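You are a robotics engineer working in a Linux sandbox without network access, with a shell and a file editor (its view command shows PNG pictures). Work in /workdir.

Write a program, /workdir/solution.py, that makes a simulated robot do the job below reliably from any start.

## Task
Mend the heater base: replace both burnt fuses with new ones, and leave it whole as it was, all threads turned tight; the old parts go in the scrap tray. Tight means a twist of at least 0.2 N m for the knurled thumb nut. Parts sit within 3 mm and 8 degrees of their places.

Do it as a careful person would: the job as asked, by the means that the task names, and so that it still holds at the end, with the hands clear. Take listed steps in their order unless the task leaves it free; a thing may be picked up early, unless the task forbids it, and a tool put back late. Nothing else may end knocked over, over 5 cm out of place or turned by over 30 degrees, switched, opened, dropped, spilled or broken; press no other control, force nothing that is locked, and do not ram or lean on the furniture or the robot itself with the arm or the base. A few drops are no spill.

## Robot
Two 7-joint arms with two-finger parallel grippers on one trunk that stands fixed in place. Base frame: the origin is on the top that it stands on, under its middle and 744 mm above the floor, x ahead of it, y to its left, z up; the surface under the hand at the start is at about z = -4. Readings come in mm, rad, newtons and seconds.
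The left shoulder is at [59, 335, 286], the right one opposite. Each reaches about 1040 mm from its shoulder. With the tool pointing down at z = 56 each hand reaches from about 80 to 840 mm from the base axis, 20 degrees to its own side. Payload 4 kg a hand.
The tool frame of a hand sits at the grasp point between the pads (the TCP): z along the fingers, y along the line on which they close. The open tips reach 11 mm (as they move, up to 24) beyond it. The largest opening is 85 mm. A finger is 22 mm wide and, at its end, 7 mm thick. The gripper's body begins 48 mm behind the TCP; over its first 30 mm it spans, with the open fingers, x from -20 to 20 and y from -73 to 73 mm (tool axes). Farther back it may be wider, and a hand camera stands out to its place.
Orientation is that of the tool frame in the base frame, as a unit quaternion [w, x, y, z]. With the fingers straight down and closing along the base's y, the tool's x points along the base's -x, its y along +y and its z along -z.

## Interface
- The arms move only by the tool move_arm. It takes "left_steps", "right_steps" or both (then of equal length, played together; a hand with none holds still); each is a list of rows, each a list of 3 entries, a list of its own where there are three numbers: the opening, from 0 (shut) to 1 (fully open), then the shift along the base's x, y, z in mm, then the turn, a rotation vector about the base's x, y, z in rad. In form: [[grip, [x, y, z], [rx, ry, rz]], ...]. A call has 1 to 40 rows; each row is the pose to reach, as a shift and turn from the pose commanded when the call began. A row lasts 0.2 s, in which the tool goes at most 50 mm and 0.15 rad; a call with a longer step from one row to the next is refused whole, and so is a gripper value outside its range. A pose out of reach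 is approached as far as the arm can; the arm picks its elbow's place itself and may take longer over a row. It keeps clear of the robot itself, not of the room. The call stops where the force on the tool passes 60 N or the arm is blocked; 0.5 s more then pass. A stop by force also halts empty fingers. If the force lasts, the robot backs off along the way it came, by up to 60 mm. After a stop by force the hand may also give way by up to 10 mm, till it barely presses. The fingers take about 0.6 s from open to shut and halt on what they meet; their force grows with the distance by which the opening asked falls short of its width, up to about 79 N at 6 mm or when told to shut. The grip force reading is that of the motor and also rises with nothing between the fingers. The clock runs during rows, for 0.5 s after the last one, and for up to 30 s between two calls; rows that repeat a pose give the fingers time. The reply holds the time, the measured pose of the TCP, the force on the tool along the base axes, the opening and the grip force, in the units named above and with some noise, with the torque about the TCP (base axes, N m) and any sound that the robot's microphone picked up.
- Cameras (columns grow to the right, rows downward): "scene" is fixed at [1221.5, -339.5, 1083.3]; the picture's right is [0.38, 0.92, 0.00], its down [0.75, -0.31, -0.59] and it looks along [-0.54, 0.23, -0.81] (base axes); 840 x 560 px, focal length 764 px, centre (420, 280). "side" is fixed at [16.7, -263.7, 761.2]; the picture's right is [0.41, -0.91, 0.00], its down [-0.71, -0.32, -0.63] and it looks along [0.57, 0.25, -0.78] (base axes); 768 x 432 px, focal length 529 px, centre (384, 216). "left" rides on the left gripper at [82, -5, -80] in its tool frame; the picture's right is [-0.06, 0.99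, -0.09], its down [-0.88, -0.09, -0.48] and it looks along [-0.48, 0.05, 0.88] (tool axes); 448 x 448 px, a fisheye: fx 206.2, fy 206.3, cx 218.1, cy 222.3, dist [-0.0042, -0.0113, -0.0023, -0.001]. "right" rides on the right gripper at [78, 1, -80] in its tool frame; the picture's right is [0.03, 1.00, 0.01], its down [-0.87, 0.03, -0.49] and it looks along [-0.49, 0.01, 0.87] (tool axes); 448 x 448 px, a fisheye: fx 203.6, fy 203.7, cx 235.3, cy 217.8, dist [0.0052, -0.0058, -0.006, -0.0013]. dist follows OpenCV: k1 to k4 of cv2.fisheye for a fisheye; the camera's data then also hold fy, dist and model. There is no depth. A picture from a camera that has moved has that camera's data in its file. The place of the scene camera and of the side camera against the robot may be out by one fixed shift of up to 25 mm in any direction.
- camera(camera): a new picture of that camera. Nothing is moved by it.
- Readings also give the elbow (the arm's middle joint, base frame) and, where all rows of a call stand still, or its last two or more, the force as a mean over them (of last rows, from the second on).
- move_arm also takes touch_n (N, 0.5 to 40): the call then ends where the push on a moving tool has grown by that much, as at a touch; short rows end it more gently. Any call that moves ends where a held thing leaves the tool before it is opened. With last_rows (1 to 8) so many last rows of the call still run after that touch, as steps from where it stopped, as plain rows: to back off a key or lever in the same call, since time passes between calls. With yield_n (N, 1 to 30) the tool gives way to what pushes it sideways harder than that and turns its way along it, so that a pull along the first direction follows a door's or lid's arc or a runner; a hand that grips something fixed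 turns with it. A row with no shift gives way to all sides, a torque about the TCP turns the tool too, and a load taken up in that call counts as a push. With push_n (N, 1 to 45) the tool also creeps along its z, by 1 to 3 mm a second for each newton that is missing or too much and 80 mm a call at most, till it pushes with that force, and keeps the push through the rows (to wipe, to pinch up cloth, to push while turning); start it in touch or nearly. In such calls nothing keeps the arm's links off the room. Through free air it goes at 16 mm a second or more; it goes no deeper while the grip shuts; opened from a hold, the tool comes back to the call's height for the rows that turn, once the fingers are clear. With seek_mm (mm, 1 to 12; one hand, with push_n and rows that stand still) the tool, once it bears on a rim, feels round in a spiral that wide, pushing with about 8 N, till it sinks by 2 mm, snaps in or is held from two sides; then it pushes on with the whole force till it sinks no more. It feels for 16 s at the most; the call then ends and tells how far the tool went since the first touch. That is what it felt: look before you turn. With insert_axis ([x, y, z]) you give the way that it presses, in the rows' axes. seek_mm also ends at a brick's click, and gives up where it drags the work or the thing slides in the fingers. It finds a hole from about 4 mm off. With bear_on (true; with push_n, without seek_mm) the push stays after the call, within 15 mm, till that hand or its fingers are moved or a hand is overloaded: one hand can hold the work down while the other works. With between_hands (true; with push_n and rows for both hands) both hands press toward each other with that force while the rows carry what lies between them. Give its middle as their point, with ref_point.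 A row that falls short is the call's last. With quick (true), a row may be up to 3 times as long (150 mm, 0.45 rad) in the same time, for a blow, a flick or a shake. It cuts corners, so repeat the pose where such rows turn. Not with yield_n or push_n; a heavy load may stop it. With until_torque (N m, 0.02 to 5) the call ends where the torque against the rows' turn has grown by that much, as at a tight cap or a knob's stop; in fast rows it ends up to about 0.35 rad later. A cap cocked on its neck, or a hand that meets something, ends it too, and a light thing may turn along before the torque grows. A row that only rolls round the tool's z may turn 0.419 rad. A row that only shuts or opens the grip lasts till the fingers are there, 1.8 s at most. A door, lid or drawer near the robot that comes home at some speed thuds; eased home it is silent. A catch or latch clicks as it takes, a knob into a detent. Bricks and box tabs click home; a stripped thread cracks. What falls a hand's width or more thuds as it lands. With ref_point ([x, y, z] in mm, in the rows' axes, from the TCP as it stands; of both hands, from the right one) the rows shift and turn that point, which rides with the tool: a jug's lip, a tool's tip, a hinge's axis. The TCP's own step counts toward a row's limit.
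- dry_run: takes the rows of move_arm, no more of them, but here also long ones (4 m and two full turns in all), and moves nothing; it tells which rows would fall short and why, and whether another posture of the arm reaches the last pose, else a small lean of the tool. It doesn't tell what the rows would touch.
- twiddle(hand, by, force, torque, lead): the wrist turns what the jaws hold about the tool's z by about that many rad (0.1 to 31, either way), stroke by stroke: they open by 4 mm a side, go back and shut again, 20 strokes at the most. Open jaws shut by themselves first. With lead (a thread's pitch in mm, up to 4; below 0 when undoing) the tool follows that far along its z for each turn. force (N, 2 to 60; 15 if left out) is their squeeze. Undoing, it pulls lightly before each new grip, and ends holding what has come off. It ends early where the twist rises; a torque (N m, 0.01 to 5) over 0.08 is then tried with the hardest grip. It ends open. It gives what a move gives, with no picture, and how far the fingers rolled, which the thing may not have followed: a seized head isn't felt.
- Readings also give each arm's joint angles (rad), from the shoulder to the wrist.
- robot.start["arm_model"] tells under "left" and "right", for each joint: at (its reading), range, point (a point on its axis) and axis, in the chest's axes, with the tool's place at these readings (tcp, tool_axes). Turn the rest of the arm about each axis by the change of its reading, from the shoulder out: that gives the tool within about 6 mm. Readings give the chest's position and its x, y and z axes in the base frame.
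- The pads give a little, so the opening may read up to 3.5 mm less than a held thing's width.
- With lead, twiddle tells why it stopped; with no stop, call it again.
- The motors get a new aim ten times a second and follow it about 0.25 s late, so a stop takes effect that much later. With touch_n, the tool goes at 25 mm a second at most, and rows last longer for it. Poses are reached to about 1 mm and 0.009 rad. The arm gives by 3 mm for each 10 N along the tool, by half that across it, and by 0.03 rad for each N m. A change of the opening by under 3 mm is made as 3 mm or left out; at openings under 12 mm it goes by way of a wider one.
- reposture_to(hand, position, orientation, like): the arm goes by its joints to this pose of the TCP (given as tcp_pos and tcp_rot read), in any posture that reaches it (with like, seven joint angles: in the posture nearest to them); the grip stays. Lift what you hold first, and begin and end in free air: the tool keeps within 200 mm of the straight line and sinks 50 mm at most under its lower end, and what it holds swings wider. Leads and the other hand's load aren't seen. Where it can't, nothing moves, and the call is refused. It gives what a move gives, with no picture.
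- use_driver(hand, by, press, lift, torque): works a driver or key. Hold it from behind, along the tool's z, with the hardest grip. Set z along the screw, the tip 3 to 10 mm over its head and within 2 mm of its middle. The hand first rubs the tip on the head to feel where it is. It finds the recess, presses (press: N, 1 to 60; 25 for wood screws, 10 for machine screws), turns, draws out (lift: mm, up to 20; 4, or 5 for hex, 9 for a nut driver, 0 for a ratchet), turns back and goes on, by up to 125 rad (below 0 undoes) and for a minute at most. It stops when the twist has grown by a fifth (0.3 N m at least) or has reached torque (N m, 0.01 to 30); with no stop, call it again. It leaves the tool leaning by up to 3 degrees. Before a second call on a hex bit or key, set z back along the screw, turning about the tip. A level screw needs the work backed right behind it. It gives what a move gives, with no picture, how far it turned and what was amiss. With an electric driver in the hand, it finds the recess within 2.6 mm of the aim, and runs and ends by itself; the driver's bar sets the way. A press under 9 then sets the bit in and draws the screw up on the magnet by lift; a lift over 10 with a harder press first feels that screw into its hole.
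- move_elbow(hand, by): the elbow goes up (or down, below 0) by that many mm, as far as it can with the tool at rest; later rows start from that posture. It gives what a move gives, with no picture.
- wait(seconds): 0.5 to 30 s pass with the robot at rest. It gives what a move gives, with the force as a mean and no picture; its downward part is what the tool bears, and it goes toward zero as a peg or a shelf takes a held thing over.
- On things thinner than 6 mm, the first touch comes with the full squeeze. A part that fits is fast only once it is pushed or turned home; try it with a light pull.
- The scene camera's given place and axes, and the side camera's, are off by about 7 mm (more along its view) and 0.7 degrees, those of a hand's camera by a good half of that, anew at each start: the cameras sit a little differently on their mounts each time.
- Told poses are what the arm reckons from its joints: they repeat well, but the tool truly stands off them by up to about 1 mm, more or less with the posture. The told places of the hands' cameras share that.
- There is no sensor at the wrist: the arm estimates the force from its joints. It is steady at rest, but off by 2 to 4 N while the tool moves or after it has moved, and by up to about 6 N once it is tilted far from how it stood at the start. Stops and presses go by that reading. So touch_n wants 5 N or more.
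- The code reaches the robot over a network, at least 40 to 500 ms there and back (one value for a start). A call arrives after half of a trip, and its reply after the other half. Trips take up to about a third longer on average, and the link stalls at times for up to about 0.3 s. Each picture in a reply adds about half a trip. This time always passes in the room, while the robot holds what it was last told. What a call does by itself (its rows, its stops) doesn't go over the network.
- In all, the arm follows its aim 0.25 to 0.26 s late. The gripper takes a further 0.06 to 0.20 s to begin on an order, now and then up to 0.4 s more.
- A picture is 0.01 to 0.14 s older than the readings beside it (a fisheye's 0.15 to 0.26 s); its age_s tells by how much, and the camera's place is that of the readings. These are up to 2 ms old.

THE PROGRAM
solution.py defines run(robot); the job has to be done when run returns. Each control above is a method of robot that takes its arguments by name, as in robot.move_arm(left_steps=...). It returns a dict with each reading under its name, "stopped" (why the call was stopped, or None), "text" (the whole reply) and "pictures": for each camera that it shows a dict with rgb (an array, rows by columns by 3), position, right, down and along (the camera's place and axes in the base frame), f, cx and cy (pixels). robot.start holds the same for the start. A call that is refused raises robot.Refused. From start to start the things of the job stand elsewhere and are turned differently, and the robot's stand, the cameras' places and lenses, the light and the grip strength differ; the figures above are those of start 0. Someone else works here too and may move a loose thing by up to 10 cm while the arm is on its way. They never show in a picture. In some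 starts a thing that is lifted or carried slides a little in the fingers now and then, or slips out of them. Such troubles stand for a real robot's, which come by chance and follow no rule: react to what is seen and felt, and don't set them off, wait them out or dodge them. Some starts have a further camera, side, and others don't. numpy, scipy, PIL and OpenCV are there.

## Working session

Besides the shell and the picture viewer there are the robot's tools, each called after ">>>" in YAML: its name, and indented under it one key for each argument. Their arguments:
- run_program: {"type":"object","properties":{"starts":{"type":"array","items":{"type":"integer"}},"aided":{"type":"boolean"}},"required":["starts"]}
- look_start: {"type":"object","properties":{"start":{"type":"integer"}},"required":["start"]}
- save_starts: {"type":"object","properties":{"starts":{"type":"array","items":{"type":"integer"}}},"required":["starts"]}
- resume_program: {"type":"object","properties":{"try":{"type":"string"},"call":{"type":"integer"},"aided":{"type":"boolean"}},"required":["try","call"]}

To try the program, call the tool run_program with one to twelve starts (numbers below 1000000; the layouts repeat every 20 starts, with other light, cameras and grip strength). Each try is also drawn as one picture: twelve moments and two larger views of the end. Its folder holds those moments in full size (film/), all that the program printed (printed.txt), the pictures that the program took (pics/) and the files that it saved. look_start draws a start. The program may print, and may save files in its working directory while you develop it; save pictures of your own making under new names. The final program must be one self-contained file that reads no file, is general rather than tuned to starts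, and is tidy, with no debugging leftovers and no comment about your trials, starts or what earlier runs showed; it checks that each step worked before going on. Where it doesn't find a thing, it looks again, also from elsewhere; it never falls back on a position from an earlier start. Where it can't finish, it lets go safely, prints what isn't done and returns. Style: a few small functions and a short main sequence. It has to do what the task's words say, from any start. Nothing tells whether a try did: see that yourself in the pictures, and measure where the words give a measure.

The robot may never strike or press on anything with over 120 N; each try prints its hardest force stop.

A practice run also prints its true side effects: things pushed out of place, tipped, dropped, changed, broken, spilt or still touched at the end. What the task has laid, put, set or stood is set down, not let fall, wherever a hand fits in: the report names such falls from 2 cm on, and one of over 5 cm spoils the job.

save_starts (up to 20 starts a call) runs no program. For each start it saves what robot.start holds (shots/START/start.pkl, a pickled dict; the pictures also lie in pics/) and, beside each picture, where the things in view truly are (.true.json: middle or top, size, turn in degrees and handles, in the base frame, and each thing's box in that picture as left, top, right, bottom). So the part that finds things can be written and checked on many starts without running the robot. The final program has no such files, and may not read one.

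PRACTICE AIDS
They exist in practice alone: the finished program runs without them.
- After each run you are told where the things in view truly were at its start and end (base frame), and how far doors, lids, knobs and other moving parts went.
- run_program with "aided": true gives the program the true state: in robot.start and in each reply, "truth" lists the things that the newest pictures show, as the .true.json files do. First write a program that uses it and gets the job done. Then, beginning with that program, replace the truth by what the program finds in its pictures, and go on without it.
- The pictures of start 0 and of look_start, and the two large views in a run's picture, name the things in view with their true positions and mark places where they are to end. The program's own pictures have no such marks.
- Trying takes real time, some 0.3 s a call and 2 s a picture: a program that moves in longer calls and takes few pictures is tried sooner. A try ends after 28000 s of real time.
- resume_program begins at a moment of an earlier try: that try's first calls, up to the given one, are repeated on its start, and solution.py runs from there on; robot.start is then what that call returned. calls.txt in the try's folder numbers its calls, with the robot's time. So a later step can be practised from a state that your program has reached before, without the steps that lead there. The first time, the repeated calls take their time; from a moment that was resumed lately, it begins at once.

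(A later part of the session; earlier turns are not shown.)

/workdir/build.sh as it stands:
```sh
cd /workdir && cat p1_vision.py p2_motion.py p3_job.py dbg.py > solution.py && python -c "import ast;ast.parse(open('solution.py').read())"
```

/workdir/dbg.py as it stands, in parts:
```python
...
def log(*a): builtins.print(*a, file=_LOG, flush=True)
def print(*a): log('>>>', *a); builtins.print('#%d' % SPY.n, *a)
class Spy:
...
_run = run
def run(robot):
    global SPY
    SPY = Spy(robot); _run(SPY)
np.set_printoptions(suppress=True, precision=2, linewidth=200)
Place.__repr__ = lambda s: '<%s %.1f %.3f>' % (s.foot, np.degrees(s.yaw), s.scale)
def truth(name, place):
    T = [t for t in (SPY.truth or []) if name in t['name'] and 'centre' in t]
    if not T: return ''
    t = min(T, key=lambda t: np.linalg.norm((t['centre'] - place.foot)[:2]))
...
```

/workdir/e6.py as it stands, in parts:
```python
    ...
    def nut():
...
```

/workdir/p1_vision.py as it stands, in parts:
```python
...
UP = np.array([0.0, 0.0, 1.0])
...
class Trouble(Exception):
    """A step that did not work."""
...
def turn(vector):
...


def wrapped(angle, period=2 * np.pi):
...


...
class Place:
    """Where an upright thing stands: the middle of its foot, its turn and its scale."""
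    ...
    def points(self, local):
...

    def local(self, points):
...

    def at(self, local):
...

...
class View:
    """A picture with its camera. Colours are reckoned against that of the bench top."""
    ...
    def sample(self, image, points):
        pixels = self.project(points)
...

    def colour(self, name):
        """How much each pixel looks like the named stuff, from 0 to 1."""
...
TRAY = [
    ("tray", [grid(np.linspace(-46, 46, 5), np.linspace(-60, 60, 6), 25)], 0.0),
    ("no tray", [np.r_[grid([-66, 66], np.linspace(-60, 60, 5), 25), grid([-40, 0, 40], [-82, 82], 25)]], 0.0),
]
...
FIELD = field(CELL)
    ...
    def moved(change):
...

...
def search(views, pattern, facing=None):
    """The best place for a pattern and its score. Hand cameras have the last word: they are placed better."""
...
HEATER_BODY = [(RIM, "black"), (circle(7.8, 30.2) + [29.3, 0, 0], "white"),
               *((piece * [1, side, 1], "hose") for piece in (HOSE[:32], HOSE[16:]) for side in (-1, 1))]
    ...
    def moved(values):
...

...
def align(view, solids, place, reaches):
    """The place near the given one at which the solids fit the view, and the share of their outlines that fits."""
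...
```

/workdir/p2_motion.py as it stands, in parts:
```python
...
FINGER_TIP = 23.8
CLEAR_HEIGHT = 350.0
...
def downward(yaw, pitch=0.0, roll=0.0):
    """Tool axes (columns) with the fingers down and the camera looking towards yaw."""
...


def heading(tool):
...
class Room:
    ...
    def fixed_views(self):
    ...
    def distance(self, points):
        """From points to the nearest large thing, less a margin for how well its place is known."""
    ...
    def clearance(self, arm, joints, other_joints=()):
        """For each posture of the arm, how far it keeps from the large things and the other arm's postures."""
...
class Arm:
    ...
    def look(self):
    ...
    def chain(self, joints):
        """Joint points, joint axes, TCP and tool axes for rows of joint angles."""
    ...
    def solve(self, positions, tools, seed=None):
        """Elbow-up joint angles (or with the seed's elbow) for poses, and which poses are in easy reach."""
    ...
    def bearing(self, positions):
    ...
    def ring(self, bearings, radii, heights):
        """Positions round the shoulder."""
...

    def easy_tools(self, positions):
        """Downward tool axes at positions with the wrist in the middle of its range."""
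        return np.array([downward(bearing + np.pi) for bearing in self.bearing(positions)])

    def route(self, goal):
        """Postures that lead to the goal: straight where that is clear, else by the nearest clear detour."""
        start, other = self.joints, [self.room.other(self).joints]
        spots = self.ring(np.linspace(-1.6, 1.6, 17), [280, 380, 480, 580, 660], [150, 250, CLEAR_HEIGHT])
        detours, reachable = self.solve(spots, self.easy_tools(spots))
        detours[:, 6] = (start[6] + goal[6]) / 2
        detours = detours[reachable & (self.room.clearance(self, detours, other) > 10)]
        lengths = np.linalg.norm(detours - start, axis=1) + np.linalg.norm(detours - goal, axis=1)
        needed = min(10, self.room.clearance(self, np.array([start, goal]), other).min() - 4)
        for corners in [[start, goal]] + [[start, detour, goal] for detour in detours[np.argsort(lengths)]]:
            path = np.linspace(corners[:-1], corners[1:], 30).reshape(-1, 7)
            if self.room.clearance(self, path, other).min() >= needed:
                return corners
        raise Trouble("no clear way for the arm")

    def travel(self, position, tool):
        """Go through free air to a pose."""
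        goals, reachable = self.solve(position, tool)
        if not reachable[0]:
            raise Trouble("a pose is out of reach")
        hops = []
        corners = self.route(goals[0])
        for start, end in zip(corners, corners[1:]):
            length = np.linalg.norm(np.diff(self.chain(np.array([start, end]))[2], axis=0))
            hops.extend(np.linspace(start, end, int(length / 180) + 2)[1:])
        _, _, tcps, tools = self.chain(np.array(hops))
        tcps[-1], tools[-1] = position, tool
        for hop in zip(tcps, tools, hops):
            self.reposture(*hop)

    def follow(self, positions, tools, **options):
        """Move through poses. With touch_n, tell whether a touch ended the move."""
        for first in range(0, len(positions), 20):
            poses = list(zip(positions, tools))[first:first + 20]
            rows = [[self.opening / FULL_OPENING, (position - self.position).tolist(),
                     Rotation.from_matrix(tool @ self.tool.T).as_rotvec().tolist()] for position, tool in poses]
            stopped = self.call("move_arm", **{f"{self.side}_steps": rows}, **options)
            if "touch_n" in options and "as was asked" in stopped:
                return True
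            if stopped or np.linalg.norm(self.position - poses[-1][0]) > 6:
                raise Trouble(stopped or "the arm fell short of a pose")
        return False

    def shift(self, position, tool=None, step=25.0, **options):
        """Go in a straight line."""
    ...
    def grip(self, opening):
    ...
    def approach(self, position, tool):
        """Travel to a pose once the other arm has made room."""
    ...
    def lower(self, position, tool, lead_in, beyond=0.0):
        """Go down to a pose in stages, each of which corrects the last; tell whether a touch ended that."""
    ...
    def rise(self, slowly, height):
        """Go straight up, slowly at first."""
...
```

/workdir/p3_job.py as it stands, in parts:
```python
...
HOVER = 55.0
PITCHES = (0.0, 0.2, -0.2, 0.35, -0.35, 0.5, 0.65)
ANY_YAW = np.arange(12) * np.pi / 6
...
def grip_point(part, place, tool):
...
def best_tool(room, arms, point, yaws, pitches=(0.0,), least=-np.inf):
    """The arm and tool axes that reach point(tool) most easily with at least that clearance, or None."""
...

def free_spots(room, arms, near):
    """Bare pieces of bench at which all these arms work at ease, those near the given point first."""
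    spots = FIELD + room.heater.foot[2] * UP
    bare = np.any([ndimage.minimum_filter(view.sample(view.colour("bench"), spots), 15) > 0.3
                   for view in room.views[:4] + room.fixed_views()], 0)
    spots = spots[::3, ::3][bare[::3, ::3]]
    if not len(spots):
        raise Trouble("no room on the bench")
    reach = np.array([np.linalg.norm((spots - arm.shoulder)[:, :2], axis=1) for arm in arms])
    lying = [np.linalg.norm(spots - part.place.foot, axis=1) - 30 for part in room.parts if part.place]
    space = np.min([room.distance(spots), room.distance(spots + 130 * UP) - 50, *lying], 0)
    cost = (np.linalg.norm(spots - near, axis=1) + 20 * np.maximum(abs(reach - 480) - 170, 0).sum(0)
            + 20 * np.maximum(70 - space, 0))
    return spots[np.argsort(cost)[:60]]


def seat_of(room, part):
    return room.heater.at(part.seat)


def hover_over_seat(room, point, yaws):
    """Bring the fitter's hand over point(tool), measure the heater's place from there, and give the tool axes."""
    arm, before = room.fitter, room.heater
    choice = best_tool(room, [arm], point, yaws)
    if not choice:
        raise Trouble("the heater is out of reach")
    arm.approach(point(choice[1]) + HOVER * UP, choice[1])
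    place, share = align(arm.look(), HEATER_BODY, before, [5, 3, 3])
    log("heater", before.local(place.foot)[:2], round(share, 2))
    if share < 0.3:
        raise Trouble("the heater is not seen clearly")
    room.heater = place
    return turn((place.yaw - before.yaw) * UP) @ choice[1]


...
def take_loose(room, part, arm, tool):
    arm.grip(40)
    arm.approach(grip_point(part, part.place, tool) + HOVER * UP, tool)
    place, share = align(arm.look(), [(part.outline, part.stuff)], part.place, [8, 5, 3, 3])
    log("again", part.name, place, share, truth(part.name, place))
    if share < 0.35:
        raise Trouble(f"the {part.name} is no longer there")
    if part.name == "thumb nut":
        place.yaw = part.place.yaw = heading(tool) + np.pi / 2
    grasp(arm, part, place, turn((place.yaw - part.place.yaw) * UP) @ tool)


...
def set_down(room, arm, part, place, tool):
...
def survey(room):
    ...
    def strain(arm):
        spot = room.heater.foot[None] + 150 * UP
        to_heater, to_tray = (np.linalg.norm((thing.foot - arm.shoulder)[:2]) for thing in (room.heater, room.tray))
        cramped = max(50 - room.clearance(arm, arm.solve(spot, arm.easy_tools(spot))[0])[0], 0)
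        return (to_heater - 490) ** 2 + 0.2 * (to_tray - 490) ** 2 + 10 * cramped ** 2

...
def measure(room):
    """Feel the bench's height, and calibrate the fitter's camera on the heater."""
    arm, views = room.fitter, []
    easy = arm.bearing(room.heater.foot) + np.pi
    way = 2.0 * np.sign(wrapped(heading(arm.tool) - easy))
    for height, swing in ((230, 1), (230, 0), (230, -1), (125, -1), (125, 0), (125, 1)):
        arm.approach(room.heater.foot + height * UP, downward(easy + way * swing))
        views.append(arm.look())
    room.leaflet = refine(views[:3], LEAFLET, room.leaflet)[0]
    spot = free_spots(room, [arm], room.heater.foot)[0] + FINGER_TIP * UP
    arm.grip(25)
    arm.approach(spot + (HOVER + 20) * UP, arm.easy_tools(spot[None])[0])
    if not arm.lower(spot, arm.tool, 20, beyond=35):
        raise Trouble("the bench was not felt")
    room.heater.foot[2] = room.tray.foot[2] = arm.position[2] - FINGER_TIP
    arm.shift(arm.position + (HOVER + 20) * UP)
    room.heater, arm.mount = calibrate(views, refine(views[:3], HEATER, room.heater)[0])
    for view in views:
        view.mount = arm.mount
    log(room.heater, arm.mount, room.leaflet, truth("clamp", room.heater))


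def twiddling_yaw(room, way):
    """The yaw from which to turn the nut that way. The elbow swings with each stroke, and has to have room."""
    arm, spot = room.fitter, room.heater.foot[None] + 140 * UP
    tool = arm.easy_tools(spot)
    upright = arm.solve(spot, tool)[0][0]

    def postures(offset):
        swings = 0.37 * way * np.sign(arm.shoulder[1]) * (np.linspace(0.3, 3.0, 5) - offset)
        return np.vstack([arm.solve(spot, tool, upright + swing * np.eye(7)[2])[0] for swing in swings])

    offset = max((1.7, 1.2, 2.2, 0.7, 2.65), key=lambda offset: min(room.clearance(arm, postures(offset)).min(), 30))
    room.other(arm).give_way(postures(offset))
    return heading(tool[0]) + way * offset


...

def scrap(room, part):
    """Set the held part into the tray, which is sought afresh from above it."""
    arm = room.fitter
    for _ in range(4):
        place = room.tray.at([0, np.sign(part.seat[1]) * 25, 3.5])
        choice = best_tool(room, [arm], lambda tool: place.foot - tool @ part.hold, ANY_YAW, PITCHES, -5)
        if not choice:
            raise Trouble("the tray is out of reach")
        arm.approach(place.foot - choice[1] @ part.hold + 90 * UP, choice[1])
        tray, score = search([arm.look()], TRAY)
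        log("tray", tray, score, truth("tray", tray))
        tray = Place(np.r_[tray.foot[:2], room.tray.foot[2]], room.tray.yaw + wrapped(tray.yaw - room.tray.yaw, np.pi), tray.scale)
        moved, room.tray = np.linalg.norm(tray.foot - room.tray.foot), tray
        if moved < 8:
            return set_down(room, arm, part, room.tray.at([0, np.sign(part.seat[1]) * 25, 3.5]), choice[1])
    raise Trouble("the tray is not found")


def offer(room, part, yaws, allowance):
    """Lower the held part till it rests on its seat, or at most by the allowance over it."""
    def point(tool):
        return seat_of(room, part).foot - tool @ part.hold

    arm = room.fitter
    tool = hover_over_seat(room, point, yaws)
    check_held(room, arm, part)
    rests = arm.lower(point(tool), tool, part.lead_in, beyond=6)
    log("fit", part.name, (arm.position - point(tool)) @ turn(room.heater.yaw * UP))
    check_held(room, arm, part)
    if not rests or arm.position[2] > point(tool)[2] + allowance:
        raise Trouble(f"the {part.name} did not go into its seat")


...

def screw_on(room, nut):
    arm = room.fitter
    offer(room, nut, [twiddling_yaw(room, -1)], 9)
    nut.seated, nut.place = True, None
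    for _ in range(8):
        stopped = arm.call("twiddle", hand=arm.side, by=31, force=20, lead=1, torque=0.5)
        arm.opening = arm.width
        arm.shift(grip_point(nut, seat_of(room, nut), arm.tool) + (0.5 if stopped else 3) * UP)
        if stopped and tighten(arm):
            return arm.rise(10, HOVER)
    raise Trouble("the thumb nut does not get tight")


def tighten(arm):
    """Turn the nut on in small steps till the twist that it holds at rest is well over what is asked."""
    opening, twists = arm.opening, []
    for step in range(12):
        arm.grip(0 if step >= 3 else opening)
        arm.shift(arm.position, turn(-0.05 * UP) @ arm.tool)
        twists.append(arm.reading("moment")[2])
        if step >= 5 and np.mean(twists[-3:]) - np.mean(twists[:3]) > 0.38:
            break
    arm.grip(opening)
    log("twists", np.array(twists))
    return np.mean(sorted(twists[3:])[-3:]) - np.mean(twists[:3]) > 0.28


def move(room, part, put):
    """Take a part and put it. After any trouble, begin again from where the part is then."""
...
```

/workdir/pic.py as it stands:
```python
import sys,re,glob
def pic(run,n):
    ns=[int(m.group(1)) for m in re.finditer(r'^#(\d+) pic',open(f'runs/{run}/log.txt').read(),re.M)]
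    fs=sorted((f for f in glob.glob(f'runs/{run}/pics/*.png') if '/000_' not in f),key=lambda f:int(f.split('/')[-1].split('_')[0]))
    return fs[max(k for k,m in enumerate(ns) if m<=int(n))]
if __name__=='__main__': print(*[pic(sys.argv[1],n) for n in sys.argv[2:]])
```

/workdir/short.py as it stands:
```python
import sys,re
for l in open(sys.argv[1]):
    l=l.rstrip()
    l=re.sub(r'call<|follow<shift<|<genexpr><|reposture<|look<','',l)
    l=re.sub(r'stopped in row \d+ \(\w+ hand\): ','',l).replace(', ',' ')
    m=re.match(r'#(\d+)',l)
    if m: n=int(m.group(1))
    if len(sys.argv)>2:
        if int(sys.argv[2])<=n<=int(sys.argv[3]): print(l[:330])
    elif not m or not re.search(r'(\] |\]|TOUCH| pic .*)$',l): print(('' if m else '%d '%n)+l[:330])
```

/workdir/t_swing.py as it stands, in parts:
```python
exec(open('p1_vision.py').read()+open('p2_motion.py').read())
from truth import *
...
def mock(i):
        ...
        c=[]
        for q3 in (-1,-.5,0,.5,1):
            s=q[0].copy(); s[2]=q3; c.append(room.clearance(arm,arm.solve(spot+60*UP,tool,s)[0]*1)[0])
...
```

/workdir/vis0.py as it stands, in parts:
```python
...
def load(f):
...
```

```bash
cd /workdir && python short.py runs/014_start41/log.txt 0 900 | grep -n "screw_on\|tighten\|twists" | cut -c1-250 | tail -42
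```

```text
244:#215 pic left hover_over_seat<offer<screw_on
269:#236 pic left hover_over_seat<offer<screw_on
275:#240 l screw_on<move t754 [222.2 23.9 84.8] F [-1.3 0.2 -1.8] Mz -0.02 w 42.0 0.1 q3,7 [-1.236 2.932] fingers rolled: 14.835 | strokes: 6
276:#241 l screw_on t755 [222.1 23.9 81.7] F [-1.6 -0.1 -1.6] Mz 0.01 w 42.0 0.2 q3,7 [-1.229 2.927]
277:#242 l screw_on<move t827 [222.7 23.9 79.7] F [-0.6 -0.3 -0.5] Mz -0.41 w 42.3 0.1 q3,7 [-1.267 2.911] fingers rolled: 15.708 | strokes: 6
278:#243 l screw_on t828 [222.7 23.9 81.9] F [-1.7 0.2 -0.5] Mz -0.43 w 42.3 0.0 q3,7 [-1.272 2.915]
279:#244 l screw_on<move t887 [222.4 23.7 79.8] F [-1.3 1.2 -1.1] Mz -0.04 w 41.1 0.1 q3,7 [-1.274 2.902] fingers rolled: 12.566 | strokes: 5
280:#245 l screw_on t888 [222.4 23.8 82.1] F [-1.8 1.6 -0.9] Mz -0.07 w 41.1 0.1 q3,7 [-1.279 2.906]
281:#246 l screw_on<move t911 [222.5 24.2 82.0] F [-2.9 0.4 -1.2] Mz -0.08 w 41.1 0.0 q3,7 [-0.384 0.073] fingers rolled: 0.471 | strokes: 2 | stopped: the twist at the wrist rose to the torque asked for
282:#247 l screw_on t912 [222.9 24.2 79.5] F [-1.6 0.3 -1.6] Mz -0.09 w 41.1 0.1 q3,7 [-0.38 0.07]
283:#248 l tighten t913 [222.9 23.9 79.7] F [-1.7 1.7 -0.7] Mz -0.05 w 41.1 0.0 q3,7 [-0.394 0.106]
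284:#249 l tighten t914 [222.9 23.8 79.6] F [-2.0 1.4 -0.9] Mz -0.05 w 41.1 0.1 q3,7 [-0.408 0.143]
285:#250 l tighten t915 [222.9 23.7 79.6] F [-2.0 1.8 -1.0] Mz 0.06 w 41.1 0.1 q3,7 [-0.422 0.18]
286:#251 l stay<grip<tighten t916 [222.7 23.8 79.6] F [-2.4 1.8 -0.8] Mz 0.1 w 28.8 70.6 q3,7 [-0.422 0.18]
287:#252 l tighten t917 [222.6 24.3 79.6] F [-3.9 2.7 -0.7] Mz 0.45 w 28.8 70.6 q3,7 [-0.431 0.204]
288:#253 l tighten t918 [222.5 23.8 79.6] F [-3.6 0.3 0.0] Mz 0.5 w 28.8 70.8 q3,7 [-0.442 0.236]
289:#254 l tighten t919 [222.6 24.0 79.6] F [-2.9 1.5 0.1] Mz 0.26 w 28.5 70.6 q3,7 [-0.459 0.279]
290:#255 l stay<grip<tighten t920 [222.7 24.0 79.6] F [-1.7 1.6 0.0] Mz -0.07 w 41.1 0.1 q3,7 [-0.469 0.298]
291:twists [-0.05 -0.05  0.06  0.45  0.5   0.26]
292:#256 l follow<rise<screw_on t922 [222.5 24.1 135.2] F [-1.3 0.8 -0.6] Mz -0.08 w 41.1 0.0 q3,7 [-0.564 0.393]
```

```bash
cd /workdir && python short.py runs/014_start52/log.txt | cut -c1-250 | head; cat data.py truth.py; ls runs/016_start52/pics runs/015_start52/pics
```

```text
8 <[479.55 -21.93   0.  ] 353.3 1.044> <[ 721.35 -138.7     0.  ] 13.8 1.076> <[580.31 133.36   0.  ] 2.2 1.029>
33 <[475.99 -20.97  -8.6 ] 352.9 1.066> [-1.18  2.68 -2.56 -0.    0.    0.  ] <[568.64 136.41   0.  ] 0.5 1.038> ERR [-0.01  0.03] -0 tilt 0
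39 heater [0.38 0.11] 0.67
#43 r unscrew<take<move t163 [475.7 -21.9 76.5] F [0.3 0.9 0.3] Mz -0.02 w 41.6 0.2 q3,7 [-0.792 2.902] fingers rolled: -8.046 | strokes: 7
#45 r unscrew<take<move t237 [475.1 -21.0 80.4] F [0.3 1.3 -0.1] Mz -0.11 w 41.6 0.1 q3,7 [-0.911 2.85] fingers rolled: -12.566 | strokes: 5
#47 r unscrew<take<move t308 [474.8 -21.9 77.5] F [1.5 2.0 0.0] Mz -0.04 w 41.2 0.0 q3,7 [-0.93 2.806] fingers rolled: -12.566 | strokes: 5
#49 r unscrew<take<move t357 [476.3 -20.5 77.0] F [1.2 2.5 -0.8] Mz -0.01 w 41.2 0.0 q3,7 [-0.049 -0.169] fingers rolled: -3.578 | strokes: 5 | stopped: it turns too hard or the strokes slip at about 1.39 N m
#51 r unscrew<take<move t370 [476.2 -19.8 76.1] F [0.6 2.6 -0.7] Mz -0.2 w 42.4 0.1 q3,7 [-0.094 -0.047] fingers rolled: -0.122 | strokes: 2 | stopped: it turns too hard or the strokes slip at about 1.14 N m
#53 r unscrew<take<move t385 [475.8 -20.7 76.3] F [0.2 1.6 0.7] Mz -0.1 w 42.8 0.1 q3,7 [-0.204 0.264] fingers rolled: -0.367 | strokes: 2 | stopped: it turns too hard or the strokes slip at about 1.40 N m
54 >>> thumb nut: the thumb nut does not come off
import glob,os,re
from vis0 import load
from truth import things
import numpy as np
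def pics(run): return [(os.path.basename(f)[:-4].split('_')[1],f) for f in sorted(glob.glob(run+'/pics/*.png'),key=lambda f:(int(os.path.basename(f).split('_')[0]),f))]
def num(run): return int(re.search(r'start(\d+)',run).group(1))
def true_heater(run):
    T=things(num(run)%20); g=lambda n:[t for t in T if n in t['name']][0]
    b=g('base'); s=(b['size'][0]+b['size'][1])/380
    z=np.mean([g('new')['foot_top_z'][0],g('bar')['foot_top_z'][0]-41*s,g('bar')['foot_top_z'][1]-53*s,b['foot_top_z'][0]-12*s,g('new')['foot_top_z'][1]-18*s])
    return np.array([*g('bar')['centre'][:2],z]),np.radians(b['yaw']),s
CAL=sorted(glob.glob('runs/00[89]_start*'))
import json,pickle,glob
def things(i):
    T={}
    for f in glob.glob(f'/workdir/shots/{i}/pics/*.true.json'):
        for t in json.load(open(f))['things']:
            T[(t['name'],tuple(t.get('centre',t.get('top'))))]=t
    return [T[k] for k in sorted(T)]
def start(i): return pickle.load(open(f'/workdir/shots/{i}/start.pkl','rb'))
runs/015_start52/pics:
069_right.json
069_right.png
071_right.json
071_right.png
073_right.json
073_right.png

runs/016_start52/pics:
065_right.json
065_right.png
070_right.json
070_right.png
076_right.json
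076_right.png
079_right.json
079_right.png
083_right.json
083_right.png
086_right.json
086_right.png
093_right.json
093_right.png
101_right.json
101_right.png
106_right.json
106_right.png
112_right.json
112_right.png
117_right.json
117_right.png
123_right.json
123_right.png
128_right.json
128_right.png
134_right.json
134_right.png
139_right.json
139_right.png
145_right.json
145_right.png
```

```bash
cd /workdir && cat > t_lift.py <<'E'
exec(open('p1_vision.py').read())
from vis0 import load
from pic import pic
H=Place(np.array([476.4,-20.9,-8.6]),np.radians(352.9),1.066); M=np.array([-1.18,2.68,-2.56,0,0,0])
for run,n,lift in (('016_start52',24,11),('016_start52',30,7.6),('015_start52',5,11.4),('016_start52',21,11)):
    v=View('right',load(pic(run,n)),M)
    print(run,n,[[round(align(v,HEATER_BODY,replace(H,foot=H.foot+z*UP),r)[1],2) for z in (0,lift)] for r in ([5,3,3],[3],[3,3])])
E
python t_lift.py; python sheet.py tmp/a.png 2 1.3 $(python pic.py 016_start52 24) $(python pic.py 015_start52 5)
```

```text
016_start52 24 [[np.float64(0.07), np.float64(0.35)], [np.float64(0.04), np.float64(0.35)], [np.float64(0.04), np.float64(0.35)]]
016_start52 30 [[np.float64(0.15), np.float64(0.34)], [np.float64(0.06), np.float64(0.34)], [np.float64(0.06), np.float64(0.34)]]
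015_start52 5 [[np.float64(0.53), np.float64(0.21)], [np.float64(0.53), np.float64(0.21)], [np.float64(0.53), np.float64(0.21)]]
016_start52 21 [[np.float64(0.36), np.float64(0.12)], [np.float64(0.37), np.float64(0.06)], [np.float64(0.36), np.float64(0.07)]]
```

View /workdir/tmp/a.png

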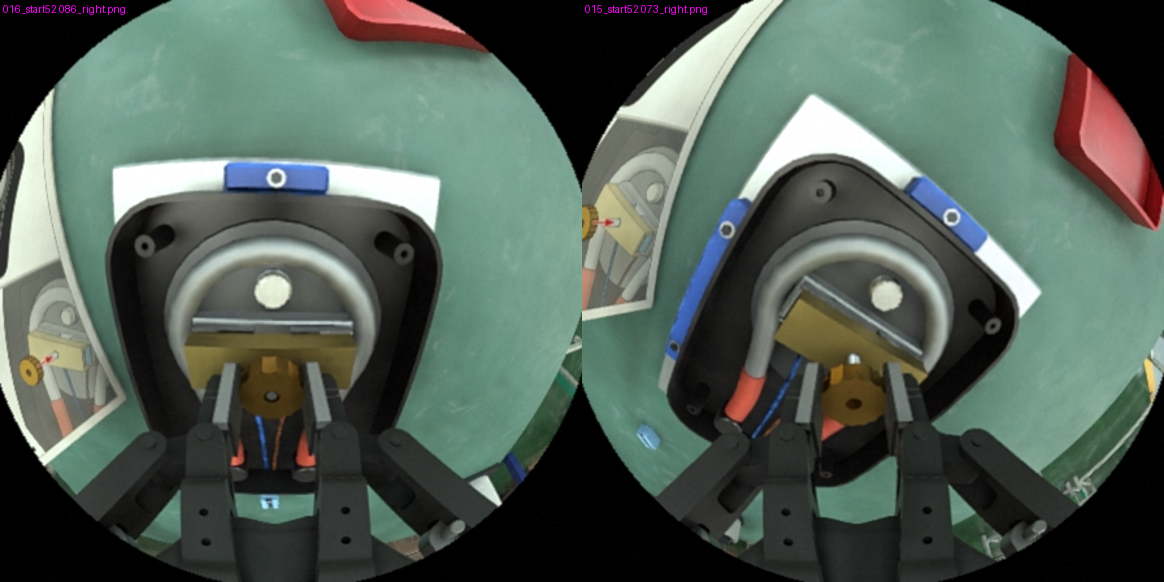

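```bash
cd /workdir && sed -i 's/for q3 in (-1,-.5,0,.5,1)/for q3 in (-.45,-.3,0,.3,.45)/' t_swing.py && python t_swing.py; cat t_route.py
```

```text
 0   l h600 t878   58   56   53   56   59  r h617 t777   63   61   59   61   63
 1   l h352 t521   72   74   76   75   59  r h394 t163   65   68   70   60   37
 2   l h418 t576   61   64   67   46   22  r h325 t125   76   78   80   79   72
 3   l h484 t276   47   51   54   52   49  r h514 t423   32   42   47   45   42
 4   l h345 t398   73   75   77   76   75  r h472 t292   49   53   56   54   42
 5   l h314 t222   76   79   81   80   78  r h583 t466   52   49   47   49   52
 6   l h376 t415   67   70   73   71   69  r h513 t333   40   44   47   45   42
 7   l h465 t412   51   55   58   56   53  r h519 t297   38   42   45   43   40
 8   l h361 t444   70   73   75   64   45  r h368 t228   69   72   74   60   42
 9   l h448 t614   55   58   61   59   57  r h438 t197   56   60   63   61   58
10   l h368 t443   69   72   74   73   71  r h499 t253   43   47   50   48   45
11   l h329 t457   75   77   79   78   77  r h425 t214   59   62   65   51   26
12   l h548 t820    3   12   32   42   45  r h522 t692   38   41   45   42   39
13   l h362 t447   70   73   75   74   72  r h426 t228   59   62   65   63   45
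14   l h212 t334   79   78   78   78   79  r h556 t373   46   43   41   10  -16
15   l h255 t362   84   86   87   86   85  r h635 t394   66   64   62   50   32
16   l h478 t438   48   52   55   53   50  r h528 t290   40   40   43   41   40
17   l h292 t456   80   82   84   83   81  r h502 t245   42   46   49   43   16
18   l h499 t633   44   47   51   49   46  r h394 t291   65   68   70   69   67
19   l h212 t386   79   78   78   78   79  r h611 t332   60   57   55   28    6
from t_swing import *
np.set_printoptions(suppress=True,precision=2,linewidth=200)
for i in (5,14,19,10,15):
    room,T=mock(i); arm=room.arms[1]
    spots=(FIELD+room.heater.foot[2]*UP)[::3,::3].reshape(-1,3)
    reach=np.linalg.norm((spots-arm.shoulder)[:,:2],axis=1)
    F=[np.linalg.norm(spots-t['centre'],axis=1)-10 for t in T if 'new' in t['name']]
    space=np.min([room.distance(spots),room.distance(spots+130*UP)-50,*F],0)
    for need,far in ((70,170),(45,200)):
        cost=np.linalg.norm(spots-room.heater.foot,axis=1)+20*np.maximum(abs(reach-480)-far,0)+20*np.maximum(need-space,0)
        S=spots[np.argsort(cost)[:3]]; P=S+100*UP; q,ok=arm.solve(P,arm.easy_tools(P))
        print(i,room.heater.foot[:2],need,S[:,:2].tolist(),ok,room.clearance(arm,q))
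```

```bash
cd /workdir && python - <<'E'
import re
s=open('p2_motion.py').read()
s=s.replace('''        """Move through poses. With touch_n, tell whether a touch ended the move."""''','''        """Move through poses. With touch_n or until_torque, tell whether that ended the move."""''')
s=s.replace('''if "touch_n" in options and "as was asked" in stopped:''','''if options and "asked" in stopped:''')
old=s[s.index("    def route(self, goal):"):s.index("    def travel(self")]
new='''    def route(self, goal):
        """Postures that lead to the goal: straight where that is clear, else higher up or by the nearest detour."""
        ends, other = np.array([self.joints, goal]), [self.room.other(self).joints]
        _, _, tcps, tools = self.chain(ends)
        raised = [self.solve(np.maximum(tcps, [-np.inf, -np.inf, height]), tools) for height in (130, 180, 260)]
        spots = self.ring(np.linspace(-1.6, 1.6, 17), [280, 380, 480, 580, 660], [150, 250, CLEAR_HEIGHT])
        detours, reachable = self.solve(spots, self.easy_tools(spots))
        detours[:, 6] = ends[:, 6].mean()
        detours = detours[reachable & (self.room.clearance(self, detours, other) > 10), None]
        detours = detours[np.argsort(np.linalg.norm(detours - ends, axis=2).sum(1))]
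        needed = min(10, self.room.clearance(self, ends, other).min() - 4)
        for between in [[], *(joints for joints, reached in raised if reached.all()), *detours]:
            corners = [ends[0], *between, ends[1]]
            path = np.linspace(corners[:-1], corners[1:], 30).reshape(-1, 7)
            if self.room.clearance(self, path, other).min() >= needed:
                return corners
        raise Trouble("no clear way for the arm")

'''
s=s.replace(old,new)
s=s.replace('''    def easy_tools(self, positions):
        """Downward tool axes at positions with the wrist in the middle of its range."""
        return np.array([downward(bearing + np.pi) for bearing in self.bearing(positions)])
''','''    def easy_tools(self, positions):
        """Downward tool axes at positions with the wrist in the middle of its range."""
        return turn(self.bearing(positions)[..., None] * UP) @ downward(np.pi)

    def elbow_room(self, positions):
        return self.room.clearance(self, self.solve(positions, self.easy_tools(positions))[0])
''')
open('p2_motion.py','w').write(s)

s=open('p3_job.py').read()
old=s[s.index("def free_spots("):s.index("def seat_of(")]
new='''def free_spots(room, arms, near):
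    """Bare pieces of bench at which all these arms work at ease, those near the given point first."""
    spots = FIELD + room.heater.foot[2] * UP
    bare = np.any([ndimage.minimum_filter(view.sample(view.colour("bench"), spots), 13) > 0.3
                   for view in room.views[:4] + room.fixed_views()], 0)
    spots = spots[::3, ::3][bare[::3, ::3]]
    if not len(spots):
        raise Trouble("no room on the bench")
    lying = [np.linalg.norm(spots - part.place.foot, axis=1) - 40 for part in room.parts if part.place]
    space = np.min([room.distance(spots), room.distance(spots + 130 * UP) - 50, *lying], 0)
    strain = np.maximum(55 - space, 0)
    for arm in arms:
        reach = np.linalg.norm((spots - arm.shoulder)[:, :2], axis=1)
        strain += np.maximum(abs(reach - 480) - 190, 0) + np.maximum(25 - arm.elbow_room(spots + 80 * UP), 0)
    return spots[np.argsort(np.linalg.norm(spots - near, axis=1) + 20 * strain)[:60]]


'''
s=s.replace(old,new)
s=s.replace('''    if share < 0.3:
        raise Trouble("the heater is not seen clearly")
    room.heater = place
    return turn((place.yaw - before.yaw) * UP) @ choice[1]
''','''    if share > 0.2:
        room.heater = place
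    return turn((room.heater.yaw - before.yaw) * UP) @ choice[1]
''')
s=s.replace('''        spot = room.heater.foot[None] + 150 * UP
        to_heater''','''        to_heater''').replace("cramped = max(50 - room.clearance(arm, arm.solve(spot, arm.easy_tools(spot))[0])[0], 0)","cramped = max(50 - arm.elbow_room(room.heater.foot + 150 * UP)[0], 0)")
s=s.replace("arm.easy_tools(spot[None])[0]","arm.easy_tools(spot)")
old=s[s.index("def twiddling_yaw("):s.index("def scrap(")]
new='''def stroke(room, nut, way, **options):
    """Grip the nut anew and turn it by two rad, to undo it (way 1) or to do it up (-1); tell whether it resisted."""
    arm, middle = room.fitter, room.fitter.easy_tools(room.heater.foot)
    point = grip_point(nut, seat_of(room, nut), middle) + 3 * UP
    arm.grip(40)
    arm.shift(point, turn(-way * UP) @ middle)
    arm.grip(0)
    if not arm.holding:
        raise Trouble("the thumb nut is not on its stud")
    return arm.shift(point + 0.7 * way * UP, turn(way * UP) @ middle, **options)


def comes_off(room):
    """Lift the gripped nut a little, and see whether the heater stays behind. If not, go back."""
    arm, start = room.fitter, room.fitter.position
    arm.shift(start + 7 * UP, step=2.5)
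    view = arm.look()
    stayed, lifted = (align(view, HEATER_BODY, room.heater.at(height * UP), [3, 3])[1] for height in (0, 7))
    log("lift test", stayed, lifted)
    if stayed < lifted:
        arm.shift(start, step=2.5)
    return stayed >= lifted


def unscrew(room, nut):
    def point(tool):
        return grip_point(nut, seat_of(room, nut), tool)

    arm = room.fitter
    arm.grip(40)
    tool = hover_over_seat(room, point, [heading(arm.easy_tools(room.heater.foot))])
    if arm.lower(point(tool), tool, nut.lead_in):
        raise Trouble("the fingers met the thumb nut")
    for count in range(1, 49):
        at_end = stroke(room, nut, 1, until_torque=0.5 if count > 3 else 3)
        if (at_end or count >= 24 and count % 6 == 0) and comes_off(room):
            nut.seated, nut.hold = False, FINGER_TIP * UP
            return arm.rise(nut.lead_in, 45)
    raise Trouble("the thumb nut does not come off")


'''
s=s.replace(old,new)
old=s[s.index("def screw_on("):s.index("def tighten(")]
new='''def screw_on(room, nut):
    arm = room.fitter
    offer(room, nut, [heading(arm.easy_tools(room.heater.foot))], 10.5)
    nut.seated, nut.place = True, None
    tight = any(stroke(room, nut, -1, until_torque=0.5) and tighten(arm) for _ in range(30)) or tighten(arm)
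    arm.rise(10, HOVER)
    if not tight:
        print("not sure: the fingers slip on the thumb nut before it is felt to be tight")


'''
s=s.replace(old,new)
s=s.replace('''    opening, twists = arm.opening, []
    for step in range(12):
        arm.grip(0 if step >= 3 else opening)''','''    twists = []
    for step in range(12):
        arm.grip(0 if step >= 3 else 40)''').replace("    arm.grip(opening)\n","    arm.grip(40)\n")
old=s[s.index("def scrap("):s.index("def offer(")]
new='''def tray_shift(room, view):
    """Find the tray afresh, and tell how far it has moved."""
    before, (found, score) = room.tray, search([view], TRAY)
    log("tray", found, score, truth("tray", found))
    room.tray = Place(np.r_[found.foot[:2], before.foot[2]], before.yaw + wrapped(found.yaw - before.yaw, np.pi),
                      found.scale)
    return before.distance(room.tray)


def scrap(room, part):
    """Set the held part into its half of the tray."""
    arm, half = room.fitter, [0, np.sign(part.seat[1]) * 25, 3.5]
    for _ in range(4):
        choice = best_tool(room, [arm], lambda tool: room.tray.points(half) - tool @ part.hold, ANY_YAW, PITCHES, -5)
        if not choice:
            raise Trouble("the tray is out of reach")
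        arm.approach(room.tray.points(half) - choice[1] @ part.hold + 90 * UP, choice[1])
        if tray_shift(room, arm.look()) < 8:
            set_down(room, arm, part, room.tray.at(half), choice[1])
            tray_shift(room, arm.look())
            if (abs(room.tray.local(part.place.foot)[:2]) < [50, 64]).all():
                return
            break
    raise Trouble(f"the {part.name} is not in the tray")


'''
s=s.replace(old,new)
open('p3_job.py','w').write(s)
d=open('dbg.py').read()
d=d.replace('''    SPY = Spy(robot); _run(SPY)''','''    SPY = Spy(robot)
    try: _run(SPY)
    except Exception as e:
        import traceback; log(traceback.format_exc()); print('CRASH', repr(e))''')
open('dbg.py','w').write(d)
E
sh build.sh && python - <<'E'
import os; os.chdir('/workdir')
from t_swing import *
room,T=mock(5); arm=room.arms[1]
print(arm.easy_tools(np.array([400,0,0.])).round(2), arm.easy_tools(np.array([[400,0,0.]])).shape, arm.elbow_room(np.array([400,0,200.])))
print(len(arm.route(arm.solve(np.array([400,0,200.]),arm.easy_tools(np.array([400,0,0.])))[0][0])))
E
```

```text
[[ 0.71  0.7   0.  ]
 [ 0.7  -0.71  0.  ]
 [ 0.    0.   -1.  ]] (1, 3, 3) [-25.28560454]
2
```

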